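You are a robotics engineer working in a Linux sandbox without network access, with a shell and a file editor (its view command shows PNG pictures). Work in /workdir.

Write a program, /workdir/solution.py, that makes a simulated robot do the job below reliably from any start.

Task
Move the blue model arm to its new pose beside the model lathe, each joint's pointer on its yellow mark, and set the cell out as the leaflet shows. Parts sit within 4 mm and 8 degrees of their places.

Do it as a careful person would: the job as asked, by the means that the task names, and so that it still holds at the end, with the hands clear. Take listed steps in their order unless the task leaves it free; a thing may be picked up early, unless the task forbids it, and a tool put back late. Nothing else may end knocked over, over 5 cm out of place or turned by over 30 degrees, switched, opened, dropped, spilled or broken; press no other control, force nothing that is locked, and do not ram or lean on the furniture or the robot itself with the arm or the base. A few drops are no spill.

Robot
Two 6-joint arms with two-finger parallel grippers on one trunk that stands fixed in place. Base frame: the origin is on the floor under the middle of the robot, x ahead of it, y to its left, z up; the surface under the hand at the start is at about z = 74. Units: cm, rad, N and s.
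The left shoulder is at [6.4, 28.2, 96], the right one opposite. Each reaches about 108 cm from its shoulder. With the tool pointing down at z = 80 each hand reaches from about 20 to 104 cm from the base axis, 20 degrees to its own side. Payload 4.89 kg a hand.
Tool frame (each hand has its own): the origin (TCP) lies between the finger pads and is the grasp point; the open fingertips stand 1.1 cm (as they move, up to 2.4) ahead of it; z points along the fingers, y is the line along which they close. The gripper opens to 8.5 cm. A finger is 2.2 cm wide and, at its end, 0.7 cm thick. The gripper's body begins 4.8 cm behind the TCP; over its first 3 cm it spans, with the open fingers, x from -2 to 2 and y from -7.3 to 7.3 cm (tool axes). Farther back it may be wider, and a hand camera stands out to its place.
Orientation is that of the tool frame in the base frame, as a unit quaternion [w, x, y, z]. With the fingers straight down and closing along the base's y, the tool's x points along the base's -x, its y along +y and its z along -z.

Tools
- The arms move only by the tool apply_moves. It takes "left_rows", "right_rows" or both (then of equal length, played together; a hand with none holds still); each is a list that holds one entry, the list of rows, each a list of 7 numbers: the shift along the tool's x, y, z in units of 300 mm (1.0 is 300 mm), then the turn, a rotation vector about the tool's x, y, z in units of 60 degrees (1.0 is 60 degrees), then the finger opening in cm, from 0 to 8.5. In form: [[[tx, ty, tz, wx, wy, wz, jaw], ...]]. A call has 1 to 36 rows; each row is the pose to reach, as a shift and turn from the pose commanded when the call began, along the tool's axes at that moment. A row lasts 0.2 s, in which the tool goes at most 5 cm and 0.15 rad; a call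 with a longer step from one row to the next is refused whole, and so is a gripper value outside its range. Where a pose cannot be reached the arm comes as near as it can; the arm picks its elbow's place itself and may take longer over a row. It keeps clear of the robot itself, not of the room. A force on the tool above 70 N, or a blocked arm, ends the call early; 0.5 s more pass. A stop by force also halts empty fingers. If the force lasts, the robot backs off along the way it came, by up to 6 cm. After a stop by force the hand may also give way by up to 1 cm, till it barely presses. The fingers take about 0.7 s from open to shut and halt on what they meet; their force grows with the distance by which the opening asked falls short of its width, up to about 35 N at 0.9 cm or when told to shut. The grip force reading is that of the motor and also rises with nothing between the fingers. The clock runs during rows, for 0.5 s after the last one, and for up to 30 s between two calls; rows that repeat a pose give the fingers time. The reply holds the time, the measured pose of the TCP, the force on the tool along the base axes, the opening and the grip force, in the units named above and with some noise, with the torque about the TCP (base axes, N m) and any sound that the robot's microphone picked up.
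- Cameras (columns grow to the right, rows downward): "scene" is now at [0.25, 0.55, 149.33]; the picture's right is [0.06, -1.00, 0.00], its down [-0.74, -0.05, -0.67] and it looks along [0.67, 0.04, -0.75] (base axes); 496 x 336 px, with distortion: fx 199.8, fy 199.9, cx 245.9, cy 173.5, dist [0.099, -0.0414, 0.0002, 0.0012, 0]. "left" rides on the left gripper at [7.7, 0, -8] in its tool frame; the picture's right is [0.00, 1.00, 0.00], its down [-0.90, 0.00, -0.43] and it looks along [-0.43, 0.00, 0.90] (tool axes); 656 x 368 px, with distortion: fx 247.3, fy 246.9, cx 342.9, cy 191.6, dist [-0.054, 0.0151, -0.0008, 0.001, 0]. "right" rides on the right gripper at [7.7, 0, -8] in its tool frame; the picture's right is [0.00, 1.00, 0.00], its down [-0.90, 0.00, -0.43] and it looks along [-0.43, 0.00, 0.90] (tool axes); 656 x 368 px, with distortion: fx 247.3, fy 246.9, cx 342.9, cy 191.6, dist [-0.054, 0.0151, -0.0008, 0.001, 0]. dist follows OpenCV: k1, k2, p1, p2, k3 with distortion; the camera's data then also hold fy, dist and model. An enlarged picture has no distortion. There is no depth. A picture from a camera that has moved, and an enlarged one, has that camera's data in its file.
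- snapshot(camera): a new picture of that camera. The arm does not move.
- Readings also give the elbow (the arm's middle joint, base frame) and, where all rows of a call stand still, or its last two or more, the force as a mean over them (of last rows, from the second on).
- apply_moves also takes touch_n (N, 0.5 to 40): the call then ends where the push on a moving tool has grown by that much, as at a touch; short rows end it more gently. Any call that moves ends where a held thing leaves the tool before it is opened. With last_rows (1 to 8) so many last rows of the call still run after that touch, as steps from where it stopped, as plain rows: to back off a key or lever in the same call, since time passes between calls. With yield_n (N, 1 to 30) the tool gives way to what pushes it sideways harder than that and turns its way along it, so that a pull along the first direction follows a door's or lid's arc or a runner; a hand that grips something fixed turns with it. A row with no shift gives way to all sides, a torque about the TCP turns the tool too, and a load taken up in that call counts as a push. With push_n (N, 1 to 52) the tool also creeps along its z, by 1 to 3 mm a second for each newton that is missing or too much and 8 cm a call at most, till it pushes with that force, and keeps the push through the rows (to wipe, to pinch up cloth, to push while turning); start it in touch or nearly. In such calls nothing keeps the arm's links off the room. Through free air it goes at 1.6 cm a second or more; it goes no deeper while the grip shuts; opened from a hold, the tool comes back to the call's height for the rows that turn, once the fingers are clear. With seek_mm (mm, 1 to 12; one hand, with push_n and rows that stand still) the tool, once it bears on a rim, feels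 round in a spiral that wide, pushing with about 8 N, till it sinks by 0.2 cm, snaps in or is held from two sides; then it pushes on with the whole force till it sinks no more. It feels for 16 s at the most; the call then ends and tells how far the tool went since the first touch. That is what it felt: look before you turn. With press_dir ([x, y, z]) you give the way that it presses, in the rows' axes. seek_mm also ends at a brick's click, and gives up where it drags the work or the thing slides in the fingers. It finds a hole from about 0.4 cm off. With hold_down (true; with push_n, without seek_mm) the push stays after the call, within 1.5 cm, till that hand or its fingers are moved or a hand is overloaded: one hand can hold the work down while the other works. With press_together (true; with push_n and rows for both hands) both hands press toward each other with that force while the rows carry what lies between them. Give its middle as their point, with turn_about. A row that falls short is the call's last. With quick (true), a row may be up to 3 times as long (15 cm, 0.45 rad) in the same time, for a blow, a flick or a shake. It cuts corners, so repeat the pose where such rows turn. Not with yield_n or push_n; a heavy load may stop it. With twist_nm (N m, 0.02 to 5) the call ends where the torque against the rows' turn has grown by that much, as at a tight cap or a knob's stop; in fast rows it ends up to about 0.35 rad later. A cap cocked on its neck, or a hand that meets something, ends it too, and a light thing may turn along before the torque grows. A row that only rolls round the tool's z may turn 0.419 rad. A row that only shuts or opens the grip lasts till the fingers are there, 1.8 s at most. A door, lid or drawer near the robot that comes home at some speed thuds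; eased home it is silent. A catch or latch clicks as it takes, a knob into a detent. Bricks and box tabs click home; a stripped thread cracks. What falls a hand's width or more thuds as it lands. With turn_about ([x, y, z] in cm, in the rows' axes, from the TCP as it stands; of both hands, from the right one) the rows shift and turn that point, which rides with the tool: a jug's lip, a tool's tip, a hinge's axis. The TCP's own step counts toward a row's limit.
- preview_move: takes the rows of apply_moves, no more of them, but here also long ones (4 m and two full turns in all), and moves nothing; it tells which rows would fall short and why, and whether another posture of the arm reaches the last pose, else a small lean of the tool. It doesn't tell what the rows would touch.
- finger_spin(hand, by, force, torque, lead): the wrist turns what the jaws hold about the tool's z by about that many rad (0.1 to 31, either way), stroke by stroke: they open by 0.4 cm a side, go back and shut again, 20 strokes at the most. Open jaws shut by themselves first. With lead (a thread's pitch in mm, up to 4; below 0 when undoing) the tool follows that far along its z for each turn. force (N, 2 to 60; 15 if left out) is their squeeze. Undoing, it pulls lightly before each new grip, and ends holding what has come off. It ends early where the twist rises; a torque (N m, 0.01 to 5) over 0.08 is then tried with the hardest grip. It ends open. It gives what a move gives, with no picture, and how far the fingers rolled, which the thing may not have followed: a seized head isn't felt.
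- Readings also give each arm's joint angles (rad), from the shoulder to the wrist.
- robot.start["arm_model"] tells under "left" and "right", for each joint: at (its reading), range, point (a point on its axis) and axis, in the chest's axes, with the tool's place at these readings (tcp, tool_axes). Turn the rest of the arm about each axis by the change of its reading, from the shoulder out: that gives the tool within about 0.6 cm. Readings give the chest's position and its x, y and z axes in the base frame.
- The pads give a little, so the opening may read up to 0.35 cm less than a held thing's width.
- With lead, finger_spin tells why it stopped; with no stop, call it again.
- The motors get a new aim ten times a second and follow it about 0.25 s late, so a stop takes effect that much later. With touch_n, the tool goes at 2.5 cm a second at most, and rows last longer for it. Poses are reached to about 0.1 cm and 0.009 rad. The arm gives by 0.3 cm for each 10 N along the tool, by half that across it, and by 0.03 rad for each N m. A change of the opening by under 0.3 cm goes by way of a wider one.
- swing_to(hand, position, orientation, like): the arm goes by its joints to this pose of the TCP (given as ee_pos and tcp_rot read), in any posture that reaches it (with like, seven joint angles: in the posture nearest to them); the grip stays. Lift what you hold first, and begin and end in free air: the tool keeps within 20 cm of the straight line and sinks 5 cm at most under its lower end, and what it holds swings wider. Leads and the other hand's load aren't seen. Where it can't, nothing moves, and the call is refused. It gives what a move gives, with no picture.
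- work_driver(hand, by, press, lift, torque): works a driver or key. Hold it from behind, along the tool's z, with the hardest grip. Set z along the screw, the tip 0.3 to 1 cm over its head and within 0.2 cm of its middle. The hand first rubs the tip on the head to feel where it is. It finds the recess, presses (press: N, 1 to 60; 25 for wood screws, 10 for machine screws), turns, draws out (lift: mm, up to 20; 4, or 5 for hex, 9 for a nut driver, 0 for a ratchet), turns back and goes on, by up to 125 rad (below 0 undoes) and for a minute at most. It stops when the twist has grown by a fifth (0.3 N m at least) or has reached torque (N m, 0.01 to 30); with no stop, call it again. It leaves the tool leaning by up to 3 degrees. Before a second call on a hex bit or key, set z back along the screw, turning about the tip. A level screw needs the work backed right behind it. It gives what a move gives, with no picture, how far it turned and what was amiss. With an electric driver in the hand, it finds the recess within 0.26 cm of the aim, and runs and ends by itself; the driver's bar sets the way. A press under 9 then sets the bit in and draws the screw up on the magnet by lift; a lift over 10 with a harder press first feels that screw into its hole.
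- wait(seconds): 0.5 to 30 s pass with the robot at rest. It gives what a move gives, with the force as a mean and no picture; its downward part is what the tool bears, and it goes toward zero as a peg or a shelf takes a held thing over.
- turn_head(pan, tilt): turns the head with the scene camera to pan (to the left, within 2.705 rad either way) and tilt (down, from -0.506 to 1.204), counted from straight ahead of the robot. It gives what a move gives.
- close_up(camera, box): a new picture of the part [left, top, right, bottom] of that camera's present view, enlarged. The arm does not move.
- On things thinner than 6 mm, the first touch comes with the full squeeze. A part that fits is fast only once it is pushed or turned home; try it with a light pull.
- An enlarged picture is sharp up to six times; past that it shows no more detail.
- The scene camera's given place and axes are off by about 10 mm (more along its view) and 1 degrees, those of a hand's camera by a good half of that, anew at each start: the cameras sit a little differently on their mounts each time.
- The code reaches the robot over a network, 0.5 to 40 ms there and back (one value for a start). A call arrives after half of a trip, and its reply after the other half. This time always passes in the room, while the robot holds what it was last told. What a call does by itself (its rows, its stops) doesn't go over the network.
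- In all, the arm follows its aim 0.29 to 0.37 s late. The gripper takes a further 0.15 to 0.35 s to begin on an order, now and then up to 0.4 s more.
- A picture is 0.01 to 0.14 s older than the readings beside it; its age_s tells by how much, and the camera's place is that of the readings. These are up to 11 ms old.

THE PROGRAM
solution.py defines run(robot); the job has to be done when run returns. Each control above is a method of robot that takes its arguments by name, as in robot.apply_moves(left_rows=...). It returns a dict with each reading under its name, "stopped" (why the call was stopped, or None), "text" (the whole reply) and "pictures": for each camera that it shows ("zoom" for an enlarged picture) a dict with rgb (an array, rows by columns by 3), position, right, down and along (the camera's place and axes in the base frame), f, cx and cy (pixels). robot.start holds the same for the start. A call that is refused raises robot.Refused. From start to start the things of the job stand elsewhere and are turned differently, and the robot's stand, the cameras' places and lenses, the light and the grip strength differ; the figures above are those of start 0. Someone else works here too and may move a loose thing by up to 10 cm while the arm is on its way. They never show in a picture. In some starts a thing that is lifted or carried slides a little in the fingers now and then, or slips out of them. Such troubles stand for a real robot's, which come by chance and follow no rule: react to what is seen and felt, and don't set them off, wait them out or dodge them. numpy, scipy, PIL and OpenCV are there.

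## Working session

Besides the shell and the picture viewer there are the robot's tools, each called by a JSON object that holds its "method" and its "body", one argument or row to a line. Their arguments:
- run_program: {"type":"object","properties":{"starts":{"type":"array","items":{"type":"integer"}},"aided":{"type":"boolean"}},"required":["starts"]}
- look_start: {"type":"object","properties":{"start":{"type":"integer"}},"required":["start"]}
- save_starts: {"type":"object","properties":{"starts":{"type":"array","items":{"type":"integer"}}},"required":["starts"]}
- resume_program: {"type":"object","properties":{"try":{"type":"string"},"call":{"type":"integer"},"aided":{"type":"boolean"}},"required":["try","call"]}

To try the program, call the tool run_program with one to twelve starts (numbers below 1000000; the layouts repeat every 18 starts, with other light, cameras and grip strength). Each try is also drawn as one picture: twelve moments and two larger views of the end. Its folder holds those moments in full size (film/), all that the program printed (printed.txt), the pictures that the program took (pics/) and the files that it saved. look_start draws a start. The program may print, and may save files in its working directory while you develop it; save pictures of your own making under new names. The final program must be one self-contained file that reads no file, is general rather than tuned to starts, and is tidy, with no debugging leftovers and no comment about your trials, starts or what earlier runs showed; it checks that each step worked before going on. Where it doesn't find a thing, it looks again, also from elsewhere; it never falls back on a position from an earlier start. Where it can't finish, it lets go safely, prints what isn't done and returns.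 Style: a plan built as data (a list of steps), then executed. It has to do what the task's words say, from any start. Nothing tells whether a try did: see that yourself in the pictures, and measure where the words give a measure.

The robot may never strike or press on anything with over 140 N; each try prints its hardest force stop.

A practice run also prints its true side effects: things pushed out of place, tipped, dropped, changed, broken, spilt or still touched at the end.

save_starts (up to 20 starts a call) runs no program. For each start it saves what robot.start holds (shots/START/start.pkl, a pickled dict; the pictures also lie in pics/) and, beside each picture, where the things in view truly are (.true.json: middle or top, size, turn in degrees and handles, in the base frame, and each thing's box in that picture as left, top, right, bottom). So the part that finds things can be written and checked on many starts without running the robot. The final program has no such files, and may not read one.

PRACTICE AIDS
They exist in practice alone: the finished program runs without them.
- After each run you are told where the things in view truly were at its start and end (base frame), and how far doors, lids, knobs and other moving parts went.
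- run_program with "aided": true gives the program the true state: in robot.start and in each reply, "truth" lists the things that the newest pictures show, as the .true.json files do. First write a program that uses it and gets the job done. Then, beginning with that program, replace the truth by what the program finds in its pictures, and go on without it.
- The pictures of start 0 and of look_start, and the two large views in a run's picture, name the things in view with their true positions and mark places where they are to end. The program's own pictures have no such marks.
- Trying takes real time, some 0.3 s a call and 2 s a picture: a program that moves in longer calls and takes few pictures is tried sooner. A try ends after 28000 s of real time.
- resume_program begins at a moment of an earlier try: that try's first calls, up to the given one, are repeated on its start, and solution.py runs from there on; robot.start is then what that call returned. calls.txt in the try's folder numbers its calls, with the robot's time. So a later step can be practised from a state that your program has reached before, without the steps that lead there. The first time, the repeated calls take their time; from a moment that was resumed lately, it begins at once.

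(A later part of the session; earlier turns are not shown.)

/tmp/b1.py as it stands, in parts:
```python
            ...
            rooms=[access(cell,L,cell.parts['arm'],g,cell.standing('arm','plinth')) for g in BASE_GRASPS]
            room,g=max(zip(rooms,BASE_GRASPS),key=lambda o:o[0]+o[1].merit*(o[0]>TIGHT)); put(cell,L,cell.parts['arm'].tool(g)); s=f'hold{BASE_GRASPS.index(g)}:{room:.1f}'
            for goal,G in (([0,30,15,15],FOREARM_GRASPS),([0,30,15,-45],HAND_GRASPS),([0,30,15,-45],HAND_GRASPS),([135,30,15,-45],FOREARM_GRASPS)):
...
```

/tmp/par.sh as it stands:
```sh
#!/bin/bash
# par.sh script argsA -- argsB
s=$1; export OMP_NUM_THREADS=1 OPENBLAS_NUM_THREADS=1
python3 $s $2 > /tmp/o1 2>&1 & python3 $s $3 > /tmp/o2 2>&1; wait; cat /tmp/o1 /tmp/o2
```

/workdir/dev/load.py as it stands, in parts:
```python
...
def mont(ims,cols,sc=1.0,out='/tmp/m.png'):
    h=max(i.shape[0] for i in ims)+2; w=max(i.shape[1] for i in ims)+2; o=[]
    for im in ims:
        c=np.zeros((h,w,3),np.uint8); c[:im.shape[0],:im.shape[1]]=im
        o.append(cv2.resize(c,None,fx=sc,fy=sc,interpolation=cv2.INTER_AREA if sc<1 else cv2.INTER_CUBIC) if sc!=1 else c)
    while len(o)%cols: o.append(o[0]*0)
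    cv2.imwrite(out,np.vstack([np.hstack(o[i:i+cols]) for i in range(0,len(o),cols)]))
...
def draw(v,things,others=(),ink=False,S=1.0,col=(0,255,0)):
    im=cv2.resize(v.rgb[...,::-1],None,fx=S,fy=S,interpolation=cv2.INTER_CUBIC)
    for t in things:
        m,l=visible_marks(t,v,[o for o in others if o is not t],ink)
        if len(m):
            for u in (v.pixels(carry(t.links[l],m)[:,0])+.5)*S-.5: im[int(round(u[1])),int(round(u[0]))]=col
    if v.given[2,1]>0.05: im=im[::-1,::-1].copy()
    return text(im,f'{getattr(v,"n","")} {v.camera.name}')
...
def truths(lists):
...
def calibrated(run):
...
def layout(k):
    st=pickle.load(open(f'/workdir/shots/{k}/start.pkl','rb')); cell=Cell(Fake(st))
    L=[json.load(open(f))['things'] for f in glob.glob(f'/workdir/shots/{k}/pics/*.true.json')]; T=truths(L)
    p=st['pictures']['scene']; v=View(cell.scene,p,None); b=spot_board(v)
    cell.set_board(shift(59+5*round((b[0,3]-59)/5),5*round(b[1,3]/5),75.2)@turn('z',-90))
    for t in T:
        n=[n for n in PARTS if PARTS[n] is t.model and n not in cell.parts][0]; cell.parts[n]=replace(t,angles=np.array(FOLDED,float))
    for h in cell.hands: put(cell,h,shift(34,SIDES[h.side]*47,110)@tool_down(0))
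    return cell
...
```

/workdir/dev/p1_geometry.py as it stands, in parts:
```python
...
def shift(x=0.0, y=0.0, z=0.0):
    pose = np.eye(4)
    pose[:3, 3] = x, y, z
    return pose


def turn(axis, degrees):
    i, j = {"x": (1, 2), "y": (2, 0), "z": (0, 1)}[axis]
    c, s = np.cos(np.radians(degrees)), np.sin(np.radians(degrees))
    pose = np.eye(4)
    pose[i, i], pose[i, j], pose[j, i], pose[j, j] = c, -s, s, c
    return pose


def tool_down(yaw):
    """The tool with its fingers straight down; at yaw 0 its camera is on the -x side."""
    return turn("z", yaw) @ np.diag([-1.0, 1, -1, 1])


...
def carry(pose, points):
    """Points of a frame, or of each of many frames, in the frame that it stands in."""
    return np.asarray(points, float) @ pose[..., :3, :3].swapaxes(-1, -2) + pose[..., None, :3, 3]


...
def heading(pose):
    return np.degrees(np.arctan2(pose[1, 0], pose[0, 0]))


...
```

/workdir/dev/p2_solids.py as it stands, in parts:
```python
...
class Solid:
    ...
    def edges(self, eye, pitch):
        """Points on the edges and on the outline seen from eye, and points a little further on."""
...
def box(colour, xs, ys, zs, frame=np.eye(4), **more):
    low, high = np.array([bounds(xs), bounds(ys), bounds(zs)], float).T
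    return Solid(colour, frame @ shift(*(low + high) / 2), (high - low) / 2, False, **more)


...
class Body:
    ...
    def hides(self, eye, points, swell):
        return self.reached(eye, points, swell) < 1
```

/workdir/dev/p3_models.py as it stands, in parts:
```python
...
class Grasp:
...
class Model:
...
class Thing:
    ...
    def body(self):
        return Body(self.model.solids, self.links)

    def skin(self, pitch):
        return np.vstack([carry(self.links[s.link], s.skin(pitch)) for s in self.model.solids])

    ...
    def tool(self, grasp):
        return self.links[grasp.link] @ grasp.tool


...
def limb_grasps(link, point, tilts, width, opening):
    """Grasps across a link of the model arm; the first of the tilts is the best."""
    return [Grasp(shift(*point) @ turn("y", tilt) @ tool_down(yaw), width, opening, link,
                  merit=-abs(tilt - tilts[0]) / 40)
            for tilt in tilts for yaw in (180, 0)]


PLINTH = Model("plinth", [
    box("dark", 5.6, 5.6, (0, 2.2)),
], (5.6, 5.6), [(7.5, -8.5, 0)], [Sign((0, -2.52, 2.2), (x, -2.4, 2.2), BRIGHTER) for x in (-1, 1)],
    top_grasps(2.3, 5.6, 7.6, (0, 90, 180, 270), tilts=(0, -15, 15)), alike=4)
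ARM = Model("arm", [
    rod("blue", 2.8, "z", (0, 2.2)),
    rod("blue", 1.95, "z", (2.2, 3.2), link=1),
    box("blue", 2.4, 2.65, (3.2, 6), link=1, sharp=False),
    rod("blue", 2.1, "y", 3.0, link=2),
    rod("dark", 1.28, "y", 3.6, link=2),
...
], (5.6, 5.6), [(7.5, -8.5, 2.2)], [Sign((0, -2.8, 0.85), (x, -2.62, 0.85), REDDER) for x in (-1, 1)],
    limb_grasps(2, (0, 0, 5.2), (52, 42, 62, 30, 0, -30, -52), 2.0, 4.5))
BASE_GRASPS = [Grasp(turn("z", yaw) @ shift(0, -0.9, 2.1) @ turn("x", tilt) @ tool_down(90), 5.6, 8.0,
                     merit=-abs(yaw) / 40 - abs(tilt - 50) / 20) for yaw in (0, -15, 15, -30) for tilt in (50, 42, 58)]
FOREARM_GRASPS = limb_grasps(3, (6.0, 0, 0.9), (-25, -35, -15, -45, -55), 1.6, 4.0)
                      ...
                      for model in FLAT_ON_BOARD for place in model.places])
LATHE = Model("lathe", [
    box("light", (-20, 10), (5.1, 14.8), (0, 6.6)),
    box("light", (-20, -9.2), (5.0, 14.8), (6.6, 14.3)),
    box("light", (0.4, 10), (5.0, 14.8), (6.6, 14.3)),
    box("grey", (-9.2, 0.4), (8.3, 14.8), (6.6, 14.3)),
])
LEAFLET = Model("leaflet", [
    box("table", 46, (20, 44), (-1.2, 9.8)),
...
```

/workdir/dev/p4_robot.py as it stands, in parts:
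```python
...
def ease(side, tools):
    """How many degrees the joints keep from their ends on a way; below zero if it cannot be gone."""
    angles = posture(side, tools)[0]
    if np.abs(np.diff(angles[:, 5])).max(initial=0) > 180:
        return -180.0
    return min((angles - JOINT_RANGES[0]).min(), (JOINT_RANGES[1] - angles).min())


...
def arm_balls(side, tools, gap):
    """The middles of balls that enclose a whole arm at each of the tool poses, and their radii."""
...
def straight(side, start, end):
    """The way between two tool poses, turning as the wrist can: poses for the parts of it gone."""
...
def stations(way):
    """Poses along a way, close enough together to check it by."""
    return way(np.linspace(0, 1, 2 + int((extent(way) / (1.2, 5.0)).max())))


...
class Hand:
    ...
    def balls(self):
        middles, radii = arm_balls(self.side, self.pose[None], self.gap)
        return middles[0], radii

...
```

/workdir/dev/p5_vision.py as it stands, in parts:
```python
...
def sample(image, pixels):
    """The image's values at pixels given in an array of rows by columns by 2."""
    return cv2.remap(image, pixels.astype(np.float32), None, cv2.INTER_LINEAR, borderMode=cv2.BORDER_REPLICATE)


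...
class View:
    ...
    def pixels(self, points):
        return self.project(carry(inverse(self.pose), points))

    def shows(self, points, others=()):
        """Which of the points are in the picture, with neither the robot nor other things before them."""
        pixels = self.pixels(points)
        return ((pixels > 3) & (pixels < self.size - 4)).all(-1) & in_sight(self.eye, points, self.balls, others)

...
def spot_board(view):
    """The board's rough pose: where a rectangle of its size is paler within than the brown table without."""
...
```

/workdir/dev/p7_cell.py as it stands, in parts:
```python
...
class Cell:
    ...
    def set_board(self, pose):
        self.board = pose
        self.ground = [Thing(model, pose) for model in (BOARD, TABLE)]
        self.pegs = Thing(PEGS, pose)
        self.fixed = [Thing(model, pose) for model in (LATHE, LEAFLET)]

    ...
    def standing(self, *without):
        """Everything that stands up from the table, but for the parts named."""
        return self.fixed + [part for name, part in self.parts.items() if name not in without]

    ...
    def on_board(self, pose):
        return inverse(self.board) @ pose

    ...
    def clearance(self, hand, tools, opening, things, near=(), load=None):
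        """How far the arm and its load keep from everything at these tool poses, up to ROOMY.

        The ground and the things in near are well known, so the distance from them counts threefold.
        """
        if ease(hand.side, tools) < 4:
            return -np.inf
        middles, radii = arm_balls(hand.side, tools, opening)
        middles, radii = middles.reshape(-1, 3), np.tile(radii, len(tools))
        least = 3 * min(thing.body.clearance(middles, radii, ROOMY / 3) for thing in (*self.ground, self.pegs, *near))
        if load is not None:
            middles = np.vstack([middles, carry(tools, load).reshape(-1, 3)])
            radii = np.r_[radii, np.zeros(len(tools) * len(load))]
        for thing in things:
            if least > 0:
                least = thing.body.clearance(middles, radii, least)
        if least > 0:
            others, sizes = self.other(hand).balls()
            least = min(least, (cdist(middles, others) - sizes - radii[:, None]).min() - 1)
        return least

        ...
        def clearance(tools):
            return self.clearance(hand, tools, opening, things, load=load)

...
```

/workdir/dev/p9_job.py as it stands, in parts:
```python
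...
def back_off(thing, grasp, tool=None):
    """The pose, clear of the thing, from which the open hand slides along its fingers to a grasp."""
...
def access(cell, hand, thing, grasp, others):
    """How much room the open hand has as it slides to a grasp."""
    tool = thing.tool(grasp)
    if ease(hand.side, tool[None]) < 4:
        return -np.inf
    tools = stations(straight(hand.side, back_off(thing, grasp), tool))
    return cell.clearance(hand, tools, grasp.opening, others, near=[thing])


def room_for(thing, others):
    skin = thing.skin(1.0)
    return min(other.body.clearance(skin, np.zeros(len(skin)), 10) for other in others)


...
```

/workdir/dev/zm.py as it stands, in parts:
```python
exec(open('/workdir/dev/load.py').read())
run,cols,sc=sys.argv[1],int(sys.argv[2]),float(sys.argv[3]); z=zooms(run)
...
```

```bash
cd /workdir; python3 - <<'E'
p='/workdir/dev/p3_models.py'; s=open(p).read()
s=s.replace('''merit=-abs(yaw) / 40 - abs(tilt - 50) / 20) for yaw in (0, -15, 15, -30) for tilt in (50, 42, 58)]''','''merit=-abs(yaw + 30) / 20) for yaw, tilt in ((-30, 57), (-42, 56), (-15, 60), (0, 60))]''')
open(p,'w').write(s)
p='/workdir/dev/p7_cell.py'; s=open(p).read()
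s=s.replace("radii[:, None]).min() - 1)","radii[:, None]).min() - 0.5)")
open(p,'w').write(s)
E
sed -i "s/put(cell,L,cell.parts\['arm'\].tool(g)); s=/put(cell,L,cell.parts['arm'].tool(g)); cell.link.readings['left_finger_gap']=5.6; s=/" /tmp/b1.py; timeout 570 /tmp/par.sh /tmp/b1.py "0 1 2 3 4 5 6 7 8" "9 10 11 12 13 14 15 16 17"
```

```text
0 [64  5] pliL6:-3.0 armL0:-3.5 hold0:2.5 0/2 4/2 2/2 1/5 staR0:-3.4 driR0:-1.9 magL4:-2.2 firL0:1.1 secL0:-3.4 14s
1 [64 -5] pliR0:-3.0 armR0:-3.4 hold0:2.5 0/2 2/2 1/5 staR2:-1.1 driR0:-1.6 magL7:-2.5 firL0:5.1 secL0:-3.4 11s
2 [ 74 -10] pliR6:-3.1 armR0:-3.1 hold0:2.5 0/2 0/2 2/2 1/5 staR0:-3.2 driR0:-2.2 magL3:-2.2 firL0:-2.1>(-11,-2) firR0:1.8 secL0:-3.5 35s
3 [64 10] pliR3:-3.2 armL1:-3.3 hold0:2.5 0/2 2/2 1/5 staR0:-3.4 driR0:-2.3 magL10:-2.7 firL0:1.1 secL0:-3.4 14s
4 [64  0] pliL3:-3.1 armL0:-3.2 hold0:2.5 0/2 2/2 1/5 staR0:-3.2 driR0:-2.4 magL1:-2.6 secR0:-0.3 firL0:-3.5 14s
5 [ 74 -10] pliR0:-3.3 armR3:-1.0 hold0:2.5 0/2 2/2 1/5 staR1:-0.9 driR0:-2.3 magL7:-2.6 firL4:2.2 secL0:-3.5 12s
6 [59 -5] pliR0:-3.4 armL1:-3.1 hold0:2.5 0/2 2/2 1/5 staR1:-0.1 driR3:-3.3>(29,10) driR0:-2.3 magL4:-2.7 firL0:1.1 secL0:-3.5 13s
7 [69 -5] pliR7:-2.3 armL1:-3.0 hold0:2.5 0/2 2/2 1/5 staR0:-3.4 driR3:-3.3>(29,10) driR0:-2.3 magL0:-2.1 firL0:1.1 secL0:-3.4 12s
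8 [64  5] pliR6:-3.2 arm FAIL staL0:-3.3 driR0:-2.3 magL4:-0.7 firL0:1.1 secL0:-3.5 19s
9 [64  5] armL3:-3.1>(-1,-2) pliR9:-2.9 armL3:-3.2 hold0:2.5 0/2 2/2 1/5 staR0:-3.3 driR3:-1.6 magL4:-2.8 firL0:1.1 secL0:-3.4 13s
10 [69 10] pliR3:-3.2 armL1:-2.8 hold0:2.5 0/2 2/2 3/5 staL0:-2.9 driR0:-2.5 magL4:-2.7 secL0:1.1 firL0:-3.5 14s
11 [59 10] pliL0:-2.5 arm FAIL staL0:-3.3 driR0:-2.5 magL0:2.6 firL0:1.1 secL0:-3.5 20s
12 [69 -5] pliR1:-2.4 armL0:-3.4 hold0:2.5 0/2 2/2 1/5 staR0:-3.4 driR0:-2.2 magL4:-2.6 firL1:6.1 secL0:-3.5 12s
13 [59  5] pliL3:-2.9 armL1:-3.1 hold0:2.5 0/2 2/2 1/5 staL0:-3.1 driR3:-1.6 magR1:-2.5 firL4:5.9 secL0:-3.4 11s
14 [79  0] pliR3:-3.3 arm FAIL staR0:-3.3 driR0:-2.5 magL0:-3.5 secL12:-1.6 firL0:-3.2 16s
15 [59  5] pliL0:-3.2 arm FAIL staR0:-3.3 driR0:-2.3 magL0:-3.3 firL3:4.8 secL0:-3.5 8s
16 [64  0] armL2:-2.9>(-1,-2) pliL9:-2.6 armL2:-3.2 hold0:2.5 0/2 2/2 1/5 staR8:-1.9 driR0:-1.6 magL1:-2.8 firL0:1.1 secL0:-3.4 12s
17 [69 10] pliR7:-2.5 armL1:-3.2 hold0:2.5 0/2 1/2 2/2 3/5 staL0:-3.3 driR0:-2.4 magL4:-2.8 firL3:5.5 secL0:-3.2 8s
```

```bash
cd /workdir; cat > /tmp/b2.py <<'E'
exec(open('/workdir/dev/load.py').read()); np.set_printoptions(precision=1)
for k in (8,11,14,15,5):
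  cell=layout(k); A=cell.parts['arm']; b=cell.on_board(A.pose); print(k,b[:3,3],round(heading(b)))
  if k!=11: cell.parts['plinth']=Thing(PLINTH,cell.board@shift(7.5,-8.5))
  for h in cell.hands: print('  ',np.array([access(cell,h,A,g,cell.standing('arm')) for g in ARM.grasps]),np.array([access(cell,h,replace(A,pose=cell.board@shift(7.5,-8.5,2.2)),g,cell.standing('arm')) for g in ARM.grasps]))
for k in range(18):
  cell=layout(k); b=cell.on_board(cell.parts['arm'].pose); print(k,b[:3,3],round(heading(b)),end='; ')
E
python3 /tmp/b2.py
```

```text
8 [0.  1.9 0. ] -75
   [-1.8 -1.8 -1.6 -1.6 -1.9 -1.9 -0.8 -0.8 -inf -inf -inf -inf -inf -inf] [ 2.5  2.5  2.5  2.5  2.5  2.5 -0.8 -0.8 -4.7 -4.7 -1.8 -1.8 -inf -inf]
   [-1.8 -1.8 -1.6 -1.6 -1.9 -1.9 -0.8 -0.8 -inf -inf -inf -inf -inf -inf] [ 2.5  2.5  2.5  2.5  2.5  2.5 -0.8 -0.8 -4.7 -4.7 -inf -inf -inf -inf]
11 [4.1 2.  0. ] 2
   [-1.7 -1.7 -1.7 -1.7 -1.7 -1.7 -0.8 -0.8 -4.7 -4.7 -1.8 -1.8 -inf -inf] [ 2.5  2.5  2.5  2.5  2.5  2.5 -0.8 -0.8 -4.7 -4.7 -1.8 -1.8 -inf -inf]
   [-1.7 -1.7 -1.7 -1.7 -1.7 -1.7 -0.8 -0.8 -inf -inf -inf -inf -inf -inf] [ 2.5  2.5  2.5  2.5  2.5  2.5 -0.8 -0.8 -4.7 -4.7 -inf -inf -inf -inf]
14 [-12.9   1.8   0. ] 175
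   [-1.4 -1.4 -1.4 -1.4 -1.5 -1.5 -0.8 -0.8 -inf -inf -inf -inf -inf -inf] [-inf -inf  2.5  2.5 -inf -inf -0.8 -0.8 -4.7 -4.7 -1.8 -1.8 -inf -inf]
   [-inf -inf -inf -inf -inf -inf -inf -inf -4.7 -4.7 -1.8 -1.8 -inf -inf] [ 2.5  2.5  2.5  2.5  2.5  2.5 -0.8 -0.8 -4.7 -4.7 -inf -inf -inf -inf]
15 [-10.2   6.5   0. ] 12
   [-4.2 -4.2 -4.1 -4.1 -4.1 -4.1 -0.8 -0.8 -4.7 -4.7 -1.8 -1.8 -inf -inf] [ 2.5  2.5  2.5  2.5  2.5  2.5 -0.8 -0.8 -4.7 -4.7 -1.8 -1.8 -inf -inf]
   [-4.2 -4.2 -4.1 -4.1 -4.1 -4.1 -0.8 -0.8 -inf -inf -inf -inf -inf -inf] [ 2.5  2.5  2.5  2.5  2.5  2.5 -0.8 -0.8 -4.7 -4.7 -inf -inf -inf -inf]
5 [-15.4   0.4   0. ] 142
   [ 0.1  0.1  0.6  0.6 -0.5 -0.5 -0.8 -0.8 -4.7 -4.7 -1.8 -1.8 -inf -inf] [-inf -inf -inf -inf -inf -inf -0.8 -0.8 -4.7 -4.7 -1.8 -1.8 -inf -inf]
   [-inf -inf  0.6  0.6 -inf -inf -0.8 -0.8 -4.7 -4.7 -1.8 -1.8 -inf -4.6] [ 2.5  2.5  2.5  2.5  2.5  2.5 -0.8 -0.8 -4.7 -4.7 -1.8 -1.8  2.5  1.7]
0 [-12.3  -5.3   0. ] 7; 1 [-11.   -5.5   0. ] 41; 2 [-4.2 -3.   0. ] -153; 3 [-27.7  14.1  -1.2] -56; 4 [-9.5 -8.2  0. ] -113; 5 [-15.4   0.4   0. ] 142; 6 [-10.5 -17.2  -0.6] 170; 7 [-35.5  -7.5  -1.2] 179; 8 [0.  1.9 0. ] -75; 9 [ 7.1 -3.8  0. ] -39; 10 [-8.1 -2.6  0. ] 177; 11 [4.1 2.  0. ] 2; 12 [-10.1 -17.8  -1.2] 23; 13 [-6.3 -8.8  0. ] 139; 14 [-12.9   1.8   0. ] 175; 15 [-10.2   6.5   0. ] 12; 16 [ 4.5 -3.3  0. ] -89; 17 [-3.2 -3.5  0. ] 112; 
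```

```bash
cd /workdir; python3 - <<'E'
p='/workdir/dev/p3_models.py'; s=open(p).read()
s=s.replace('''    limb_grasps(2, (0, 0, 5.2), (52, 42, 62, 30, 0, -30, -52), 2.0, 4.5))
''','''    limb_grasps(2, (0, 0, 5.2), (52, 42, 62, -10, -30), 2.0, 4.2)
    + [Grasp(turn("z", yaw) @ shift(0, -0.9, 2.5) @ turn("x", tilt) @ tool_down(270), 5.6, 7.4, merit=-1.5)
       for yaw in range(0, 360, 15) for tilt in (45, 55, 62)])
''')
open(p,'w').write(s)
p='/workdir/dev/load.py'; s=open(p).read()
s=s.replace("b=spot_board(v)\n","cell.set_board(spot_board(v)); v.balls=[np.concatenate(b) for b in zip(*[h.balls() for h in cell.hands])]; b=cell.board; cell.rough=b\n")
open(p,'w').write(s)
E
cat > /tmp/b2.py <<'E'
exec(open('/workdir/dev/load.py').read()); np.set_printoptions(precision=1)
for k in range(18):
  cell=layout(k); print(k,cell.rough[:2,3],round(heading(cell.rough)),cell.board[:2,3],end='; ')
print({t['name'] for t in json.load(open('/workdir/shots/15/pics/000_scene.true.json'))['things']})
E
python3 /tmp/b2.py; timeout 570 /tmp/par.sh /tmp/b1.py "8 11" "14 5"
```

```text
0 [66.  5.] -90 [64.  5.]; 1 [64. -4.] -90 [64. -5.]; 2 [ 76. -10.] -90 [ 74. -10.]; 3 [64. 11.] -90 [64. 10.]; 4 [63. -1.] -90 [64.  0.]; 5 [ 75. -10.] -90 [ 74. -10.]; 6 [57. -3.] -90 [59. -5.]; 7 [69. -6.] -87 [69. -5.]; 8 [65.  6.] -90 [64.  5.]; 9 [63.  5.] -90 [64.  5.]; 10 [67. 10.] -90 [69. 10.]; 11 [57. 12.] -87 [59. 10.]; 12 [68. -4.] -90 [69. -5.]; 13 [60.  7.] -90 [59.  5.]; 14 [79.  1.] -87 [79.  0.]; 15 [61.  6.] -90 [59.  5.]; 16 [64.  1.] -90 [64.  0.]; 17 [70.  8.] -90 [69. 10.]; {'model turret', 'model forearm', 'model upper arm', 'model drilling machine', 'model wrist', 'model fence', 'blue model arm', 'model station', 'model magazine', 'model plinth'}
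8 [64  5] pliR6:-3.2 arm FAIL staL0:-3.3 driR0:-2.3 magL4:-0.7 firL0:1.1 secL0:-3.5 31s
11 [59 10] pliL0:-2.5 armR80:-0.8 hold0:2.5 0/2 2/2 1/5 staL0:-3.4 driR0:-2.5 magL3:-1.9 firL0:1.1 secL0:-3.5 15s
14 [79  0] pliR3:-3.3 armR43:-0.6>(-1,-2) armR2:-1.4 hold0:2.5 0/2 2/2 7/5 staR0:-3.2 driR0:-2.5 magL1:-2.8 secL12:-1.6 firL0:-3.2 17s
5 [ 74 -10] pliR0:-3.3 armR3:-1.1 hold0:2.5 0/2 2/2 1/5 staR1:-0.9 driR0:-2.3 magL7:-2.6 firL4:2.2 secL0:-3.5 13s
```

```bash
cd /workdir; sed -i 's|shift(59+5\*round((b\[0,3\]-59)/5),|shift(59+5*round((b[0,3]+2*(k==15)-59)/5),|' dev/load.py; cat > /tmp/b2.py <<'E'
exec(open('/workdir/dev/load.py').read()); np.set_printoptions(precision=1)
cell=layout(8); A=cell.parts['arm']; cell.parts['plinth']=Thing(PLINTH,cell.board@shift(7.5,-8.5)); h=cell.hands[0]
for az in (-45,-30,-15,0,15,30,45,60):
  o=[]
  for tilt in (45,55,62):
    g=Grasp(turn("z", az+75) @ shift(0, -0.9, 2.5) @ turn("x", tilt) @ tool_down(270), 5.6, 7.4)
    tools=stations(straight('left',back_off(A,g),A.tool(g))); m,r=arm_balls('left',tools,7.4); m=m.reshape(-1,3); r=np.tile(r,len(tools))
    o.append(np.array([ease('left',tools)]+[t.body.clearance(m,r,9) for t in (cell.ground[0],cell.pegs,A,cell.fixed[0],cell.parts['plinth'])]))
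  print(az,*o)
print(room_for(A,cell.fixed))
E
python3 /tmp/b2.py
```

```text
-45 [19.2  0.8  5.1 -0.1 -0.5  3.1] [16.2  0.9  4.2  0.7 -0.6  3. ] [13.3  0.7  2.5  0.9 -0.6  2.9]
-30 [ 3.9  0.8  3.8 -0.3  0.3  2.7] [2.7 0.9 2.4 0.4 0.3 2.3] [1.5 0.7 1.6 0.9 0.3 2. ]
-15 [ 0.5  0.8  2.8 -1.8  1.3  2.6] [-0.3  0.9  1.  -0.8  1.3  1.9] [-1.   0.7 -0.3 -0.   1.3  1.3]
0 [15.3  0.8  3.  -2.   2.4  3.4] [12.6  0.9  1.3 -0.9  2.4  2.5] [10.1  0.7  0.1 -0.1  2.4  1.8]
15 [31.6  0.8  4.2 -1.3  1.3  2.1] [27.9  0.9  2.8 -0.8  1.3  0.3] [23.9  0.7  1.9 -0.1  1.3 -0.7]
30 [28.2  0.8  3.  -2.   0.3  1.7] [18.   0.9  1.1 -0.9  0.3 -0.2] [11.3  0.7 -0.1 -0.1  0.3 -1.5]
45 [25.1  0.8  2.8 -1.8 -0.5  1.7] [15.   0.9  1.  -0.8 -0.6 -0.2] [ 8.   0.7 -0.3 -0.  -0.6 -1.5]
60 [25.3  0.8  3.7 -0.3 -1.2  2.1] [15.7  0.9  2.2  0.4 -1.2  0.4] [ 9.2  0.7  1.4  0.9 -1.2 -0.7]
-0.18749523151827585
```

```bash
cd /workdir; cat > /tmp/b3.py <<'E'
exec(open('/workdir/dev/load.py').read())
ims=[]
for run,idx in (('013_start29',(1,2,7)),('013_start32',(2,8,9))):
    cell,views=calibrated(run)
    for i in idx: ims.append(draw(views[i],[cell.fixed[0]],S=1.0))
mont(ims,2,1.15)
E
python3 /tmp/b3.py
```

```text
(no output)
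```

View /tmp/m.png

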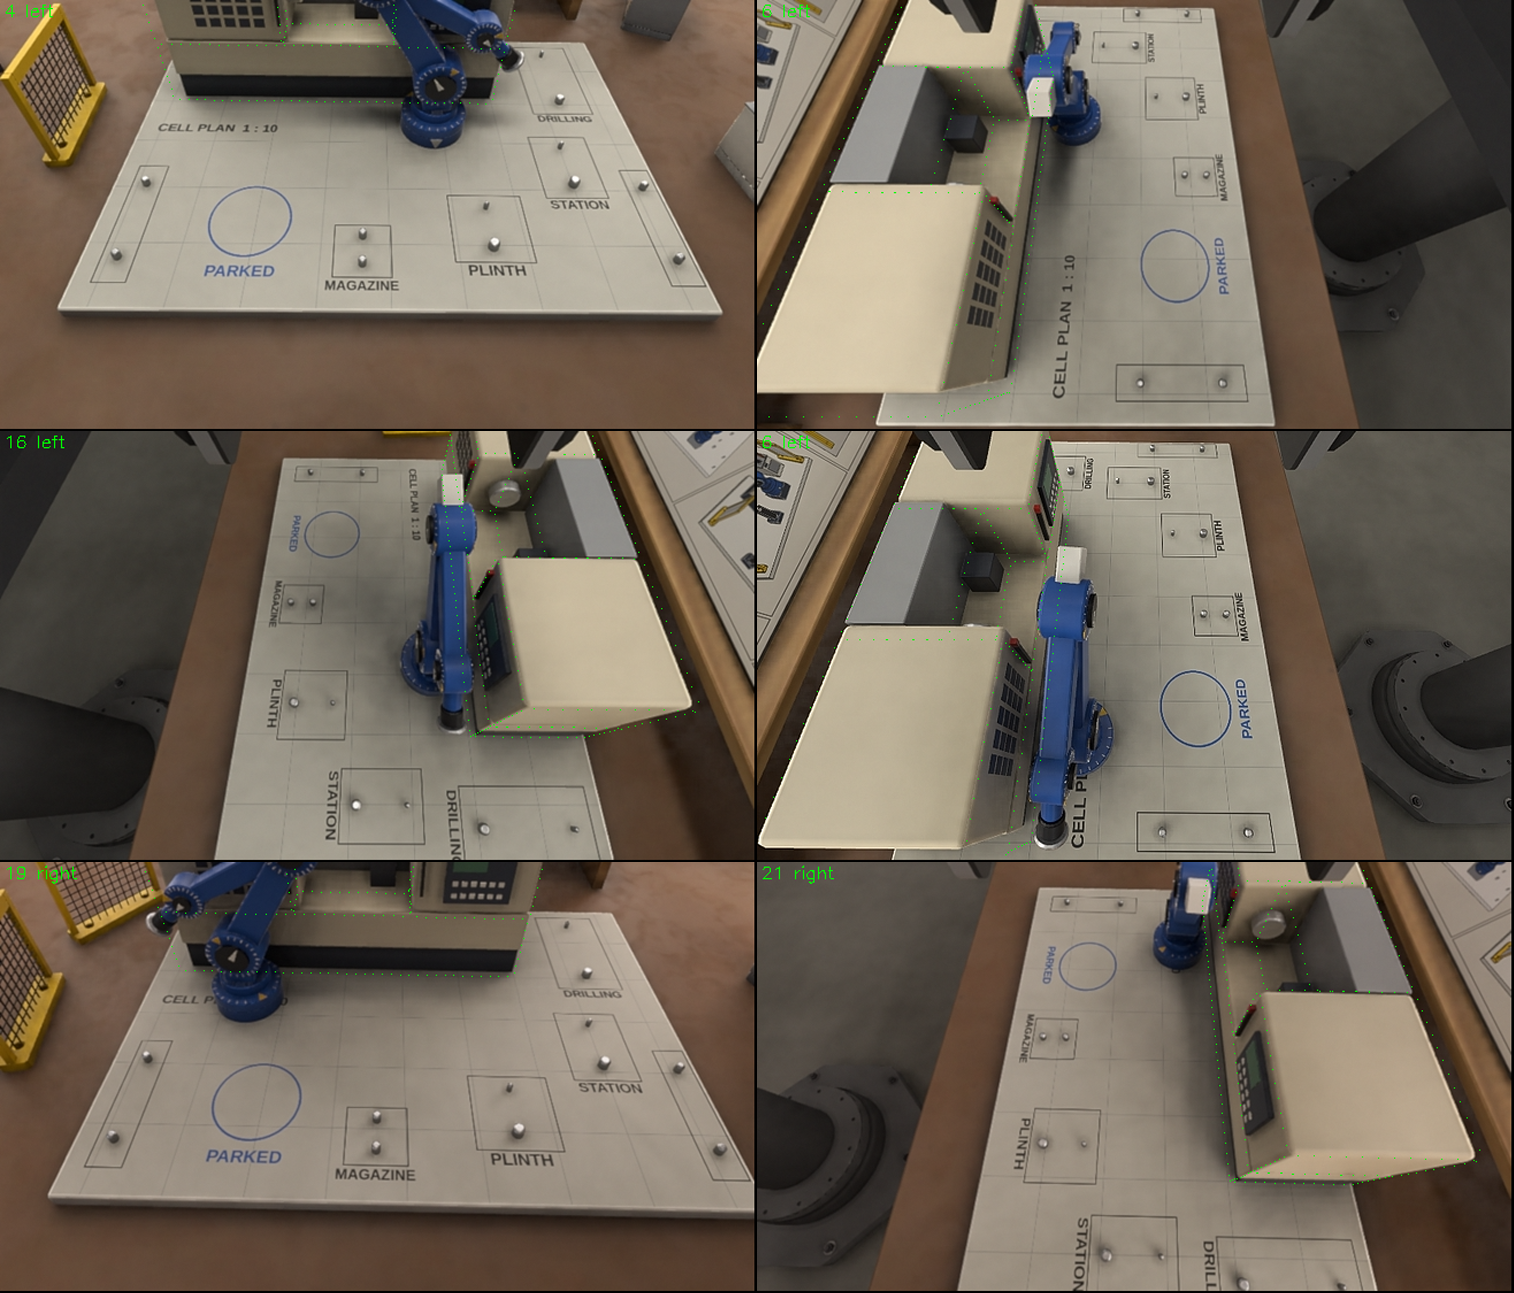

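```bash
cd /workdir; cat > /tmp/b4.py <<'E'
exec(open('/workdir/dev/load.py').read())
data=[]
for run in ('013_start21','013_start25','013_start30'):
    cell,views=calibrated(run); T=truths([v.truth for v in views])
    for v in views[1:]:
        if v.shows(cell.fixed[0].skin(4)).mean()>.3:
            g=np.sqrt(sum(cv2.Sobel(v.tone,cv2.CV_32F,*d)**2 for d in ((1,0),(0,1))).sum(2))/8; v.g=g/(g+.06); data.append((cell.board,T,v))
print(len(data))
P=dict(x0=-19,x1=10,yb=5.4,yr=14.8,zb=6.6,yl=6.0,yc=6.0,xl=-9.2,xc=.4,zl=14.3,zc=14.3,ym=9.5,zm=14.0,yrm=14.8,xu0=-19,xu1=10)
def model(p): return Model('l',[box('light',(p['x0'],p['x1']),(p['yb'],p['yr']),(2,p['zb'])),box('light',(p['xu0'],p['xl']),(p['yl'],p['yr']),(p['zb'],p['zl'])),box('light',(p['xc'],p['xu1']),(p['yc'],p['yr']),(p['zb'],p['zc'])),box('grey',(p['xl'],p['xc']),(p['ym'],p['yrm']),(p['zb'],p['zm']))])
def prep(p):
    out=[]
    for b,T,v in data:
        t=Thing(model(p),b); m=np.vstack([s.edges(None,.6) for s in t.model.solids])[:,0]; w=carry(b,m)
        out.append(m[v.shows(w,T)&~t.body.hides(v.eye,w,-.03)])
    return out
def score(ms,ax,val,d,sel):
    s=0
    for (b,T,v),m in zip(data,ms):
        m=m[np.abs(m[:,ax]-val)<1e-6]; m=m[sel(m)].copy(); m[:,ax]+=d
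        if len(m): s+=sample(v.g,v.pixels(carry(b,m))[None]).sum()
    return s
up=lambda m:m[:,2]>P['zb']+.01
S=dict(x0=lambda m:~up(m),x1=lambda m:~up(m),xu0=up,xu1=up,yb=lambda m:~up(m),yl=lambda m:m[:,0]<-5,yc=lambda m:m[:,0]>-5,zl=lambda m:m[:,0]<=P['xl'],zc=lambda m:m[:,0]>=P['xc'],zm=lambda m:(m[:,0]>P['xl'])&(m[:,0]<P['xc']),yrm=lambda m:(m[:,0]>P['xl'])&(m[:,0]<P['xc'])&up(m))
for it in range(4):
    for k in P:
        ms=prep(P); ds=np.arange(-24,25)*.05/(1+it//2); sc=np.array([score(ms,'xyz'.index(k[0]),P[k],d,S.get(k,lambda m:m[:,0]<99)) for d in ds]); P[k]=round(P[k]+ds[sc.argmax()],3)
    print({k:float(round(v,2)) for k,v in P.items()})
mont([draw(v,[Thing(model(P),b)],T) for b,T,v in data[1::5][:4]],2,1.1)
E
python3 /tmp/b4.py
```

```text
33
{'x0': -18.6, 'x1': 9.8, 'yb': 5.4, 'yr': 14.55, 'zb': 6.6, 'yl': 5.4, 'yc': 5.25, 'xl': -8.6, 'xc': 0.5, 'zl': 14.3, 'zc': 14.3, 'ym': 8.85, 'zm': 14.15, 'yrm': 14.8, 'xu0': -19.0, 'xu1': 9.95}
{'x0': -19.0, 'x1': 9.9, 'yb': 5.4, 'yr': 14.5, 'zb': 6.75, 'yl': 5.35, 'yc': 5.2, 'xl': -8.6, 'xc': 0.5, 'zl': 14.3, 'zc': 14.3, 'ym': 8.65, 'zm': 14.15, 'yrm': 14.8, 'xu0': -19.0, 'xu1': 9.95}
{'x0': -18.98, 'x1': 9.9, 'yb': 5.12, 'yr': 14.5, 'zb': 6.88, 'yl': 5.15, 'yc': 5.15, 'xl': -8.6, 'xc': 0.5, 'zl': 14.32, 'zc': 14.32, 'ym': 8.6, 'zm': 14.18, 'yrm': 14.78, 'xu0': -19.0, 'xu1': 9.95}
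{'x0': -18.9, 'x1': 9.9, 'yb': 5.12, 'yr': 14.5, 'zb': 6.9, 'yl': 5.12, 'yc': 5.15, 'xl': -8.6, 'xc': 0.52, 'zl': 14.32, 'zc': 14.32, 'ym': 8.57, 'zm': 14.2, 'yrm': 14.75, 'xu0': -19.0, 'xu1': 9.95}
```

View /tmp/m.png

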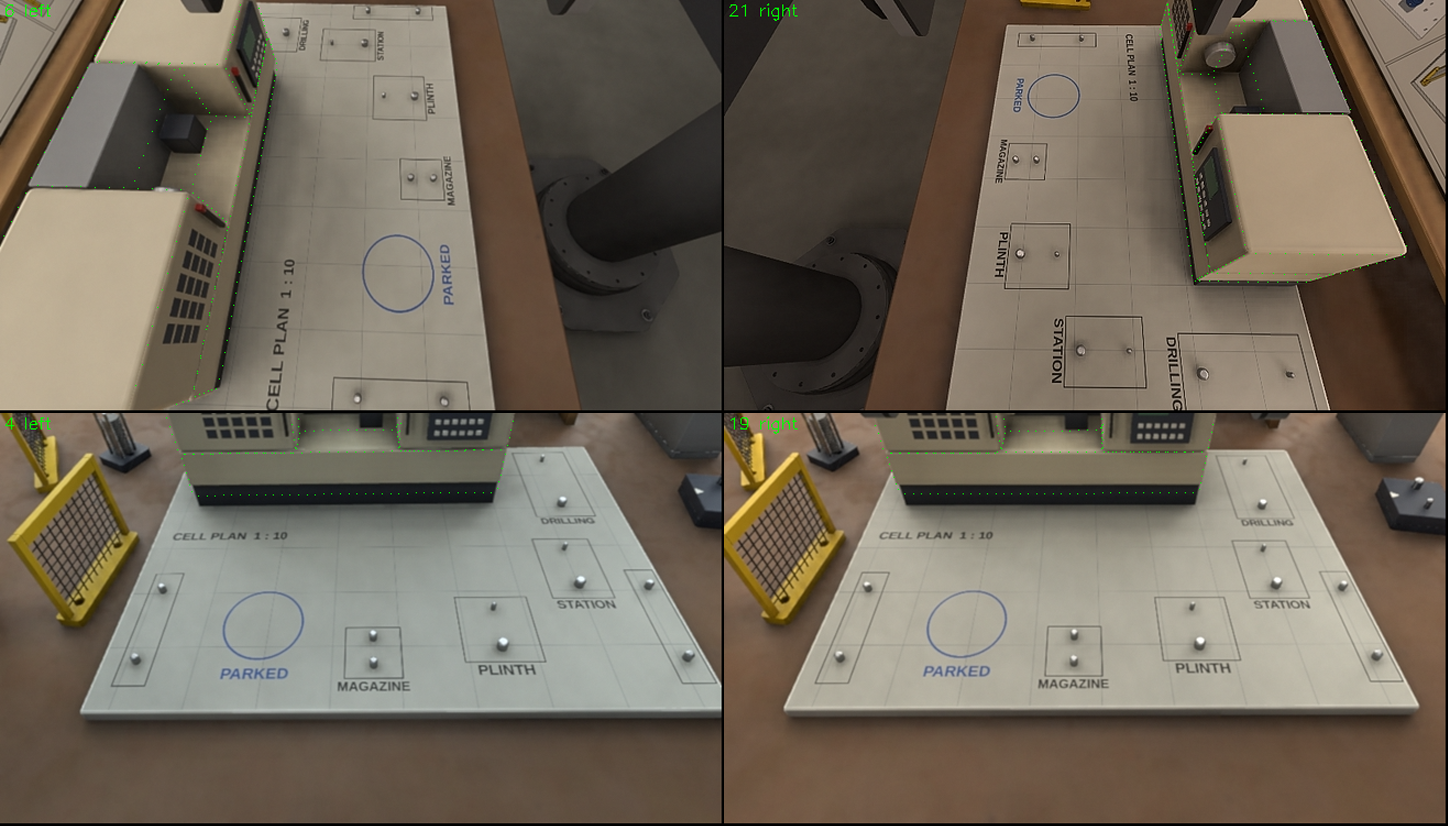

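```bash
cd /workdir; python3 - <<'E'
p='/workdir/dev/p3_models.py'; s=open(p).read()
a=s.index('LATHE = Model('); b=s.index('LEAFLET = Model(')
s=s[:a]+'''LATHE = Model("lathe", [
    box("light", (-19, 10), (5.4, 14.6), (0, 6.8)),
    box("light", (-19, -8.6), (5.3, 14.6), (6.8, 14.3)),
    box("light", (0.5, 10), (5.3, 14.6), (6.8, 14.3)),
    box("grey", (-8.6, 0.5), (8.5, 14.8), (6.8, 14.2)),
])
'''+s[b:]
s=s.replace("5.6, 7.4, merit=-1.5)\n       for yaw in range(0, 360, 15)","5.6, 7.2, merit=-1.0)\n       for yaw in range(0, 360, 10)")
open(p,'w').write(s)
p='/workdir/dev/p9_job.py'; s=open(p).read()
s=s.replace('''    return cell.clearance(hand, tools, grasp.opening, others, near=[thing])
''','''    lathe = cell.fixed[0]
    return cell.clearance(hand, tools, grasp.opening, [one for one in others if one is not lathe], near=[thing, lathe])
''')
open(p,'w').write(s)
E
timeout 570 /tmp/par.sh /tmp/b1.py "8 11 15" "14 5"
```

```text
8 [64  5] pliR6:-3.2 armR27:0.2 hold0:2.5 0/2 2/2 1/5 staL0:-3.3 driR0:-3.3 magL6:-1.1 firL0:1.1 secL0:-3.5 18s
11 [59 10] pliL0:-2.5 armR113:-1.1 hold0:2.5 0/2 2/2 1/5 staL0:-3.4 driR0:-3.4 magL3:-1.9 firL0:1.1 secL0:-3.5 16s
15 [64  5] pliL3:-3.2 armL15:-1.3 hold0:2.5 0/2 2/2 1/5 staR0:-3.2 driR0:-3.3 magL10:-2.6 firL0:5.3 secL0:-3.5 10s
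14 [79  0] pliR3:-3.3 armR59:-1.5>(-1,-2) armR2:-2.8 hold0:2.5 0/2 2/2 7/5 staR0:-3.2 driR0:-3.5 magL1:-2.8 secL12:-1.6 firL0:-3.2 19s
5 [ 74 -10] pliR0:-3.3 armR3:-2.9 hold0:2.5 0/2 2/2 1/5 staR1:-0.9 driR0:-3.2 magL7:-2.6 firL4:2.2 secL0:-3.5 13s
```

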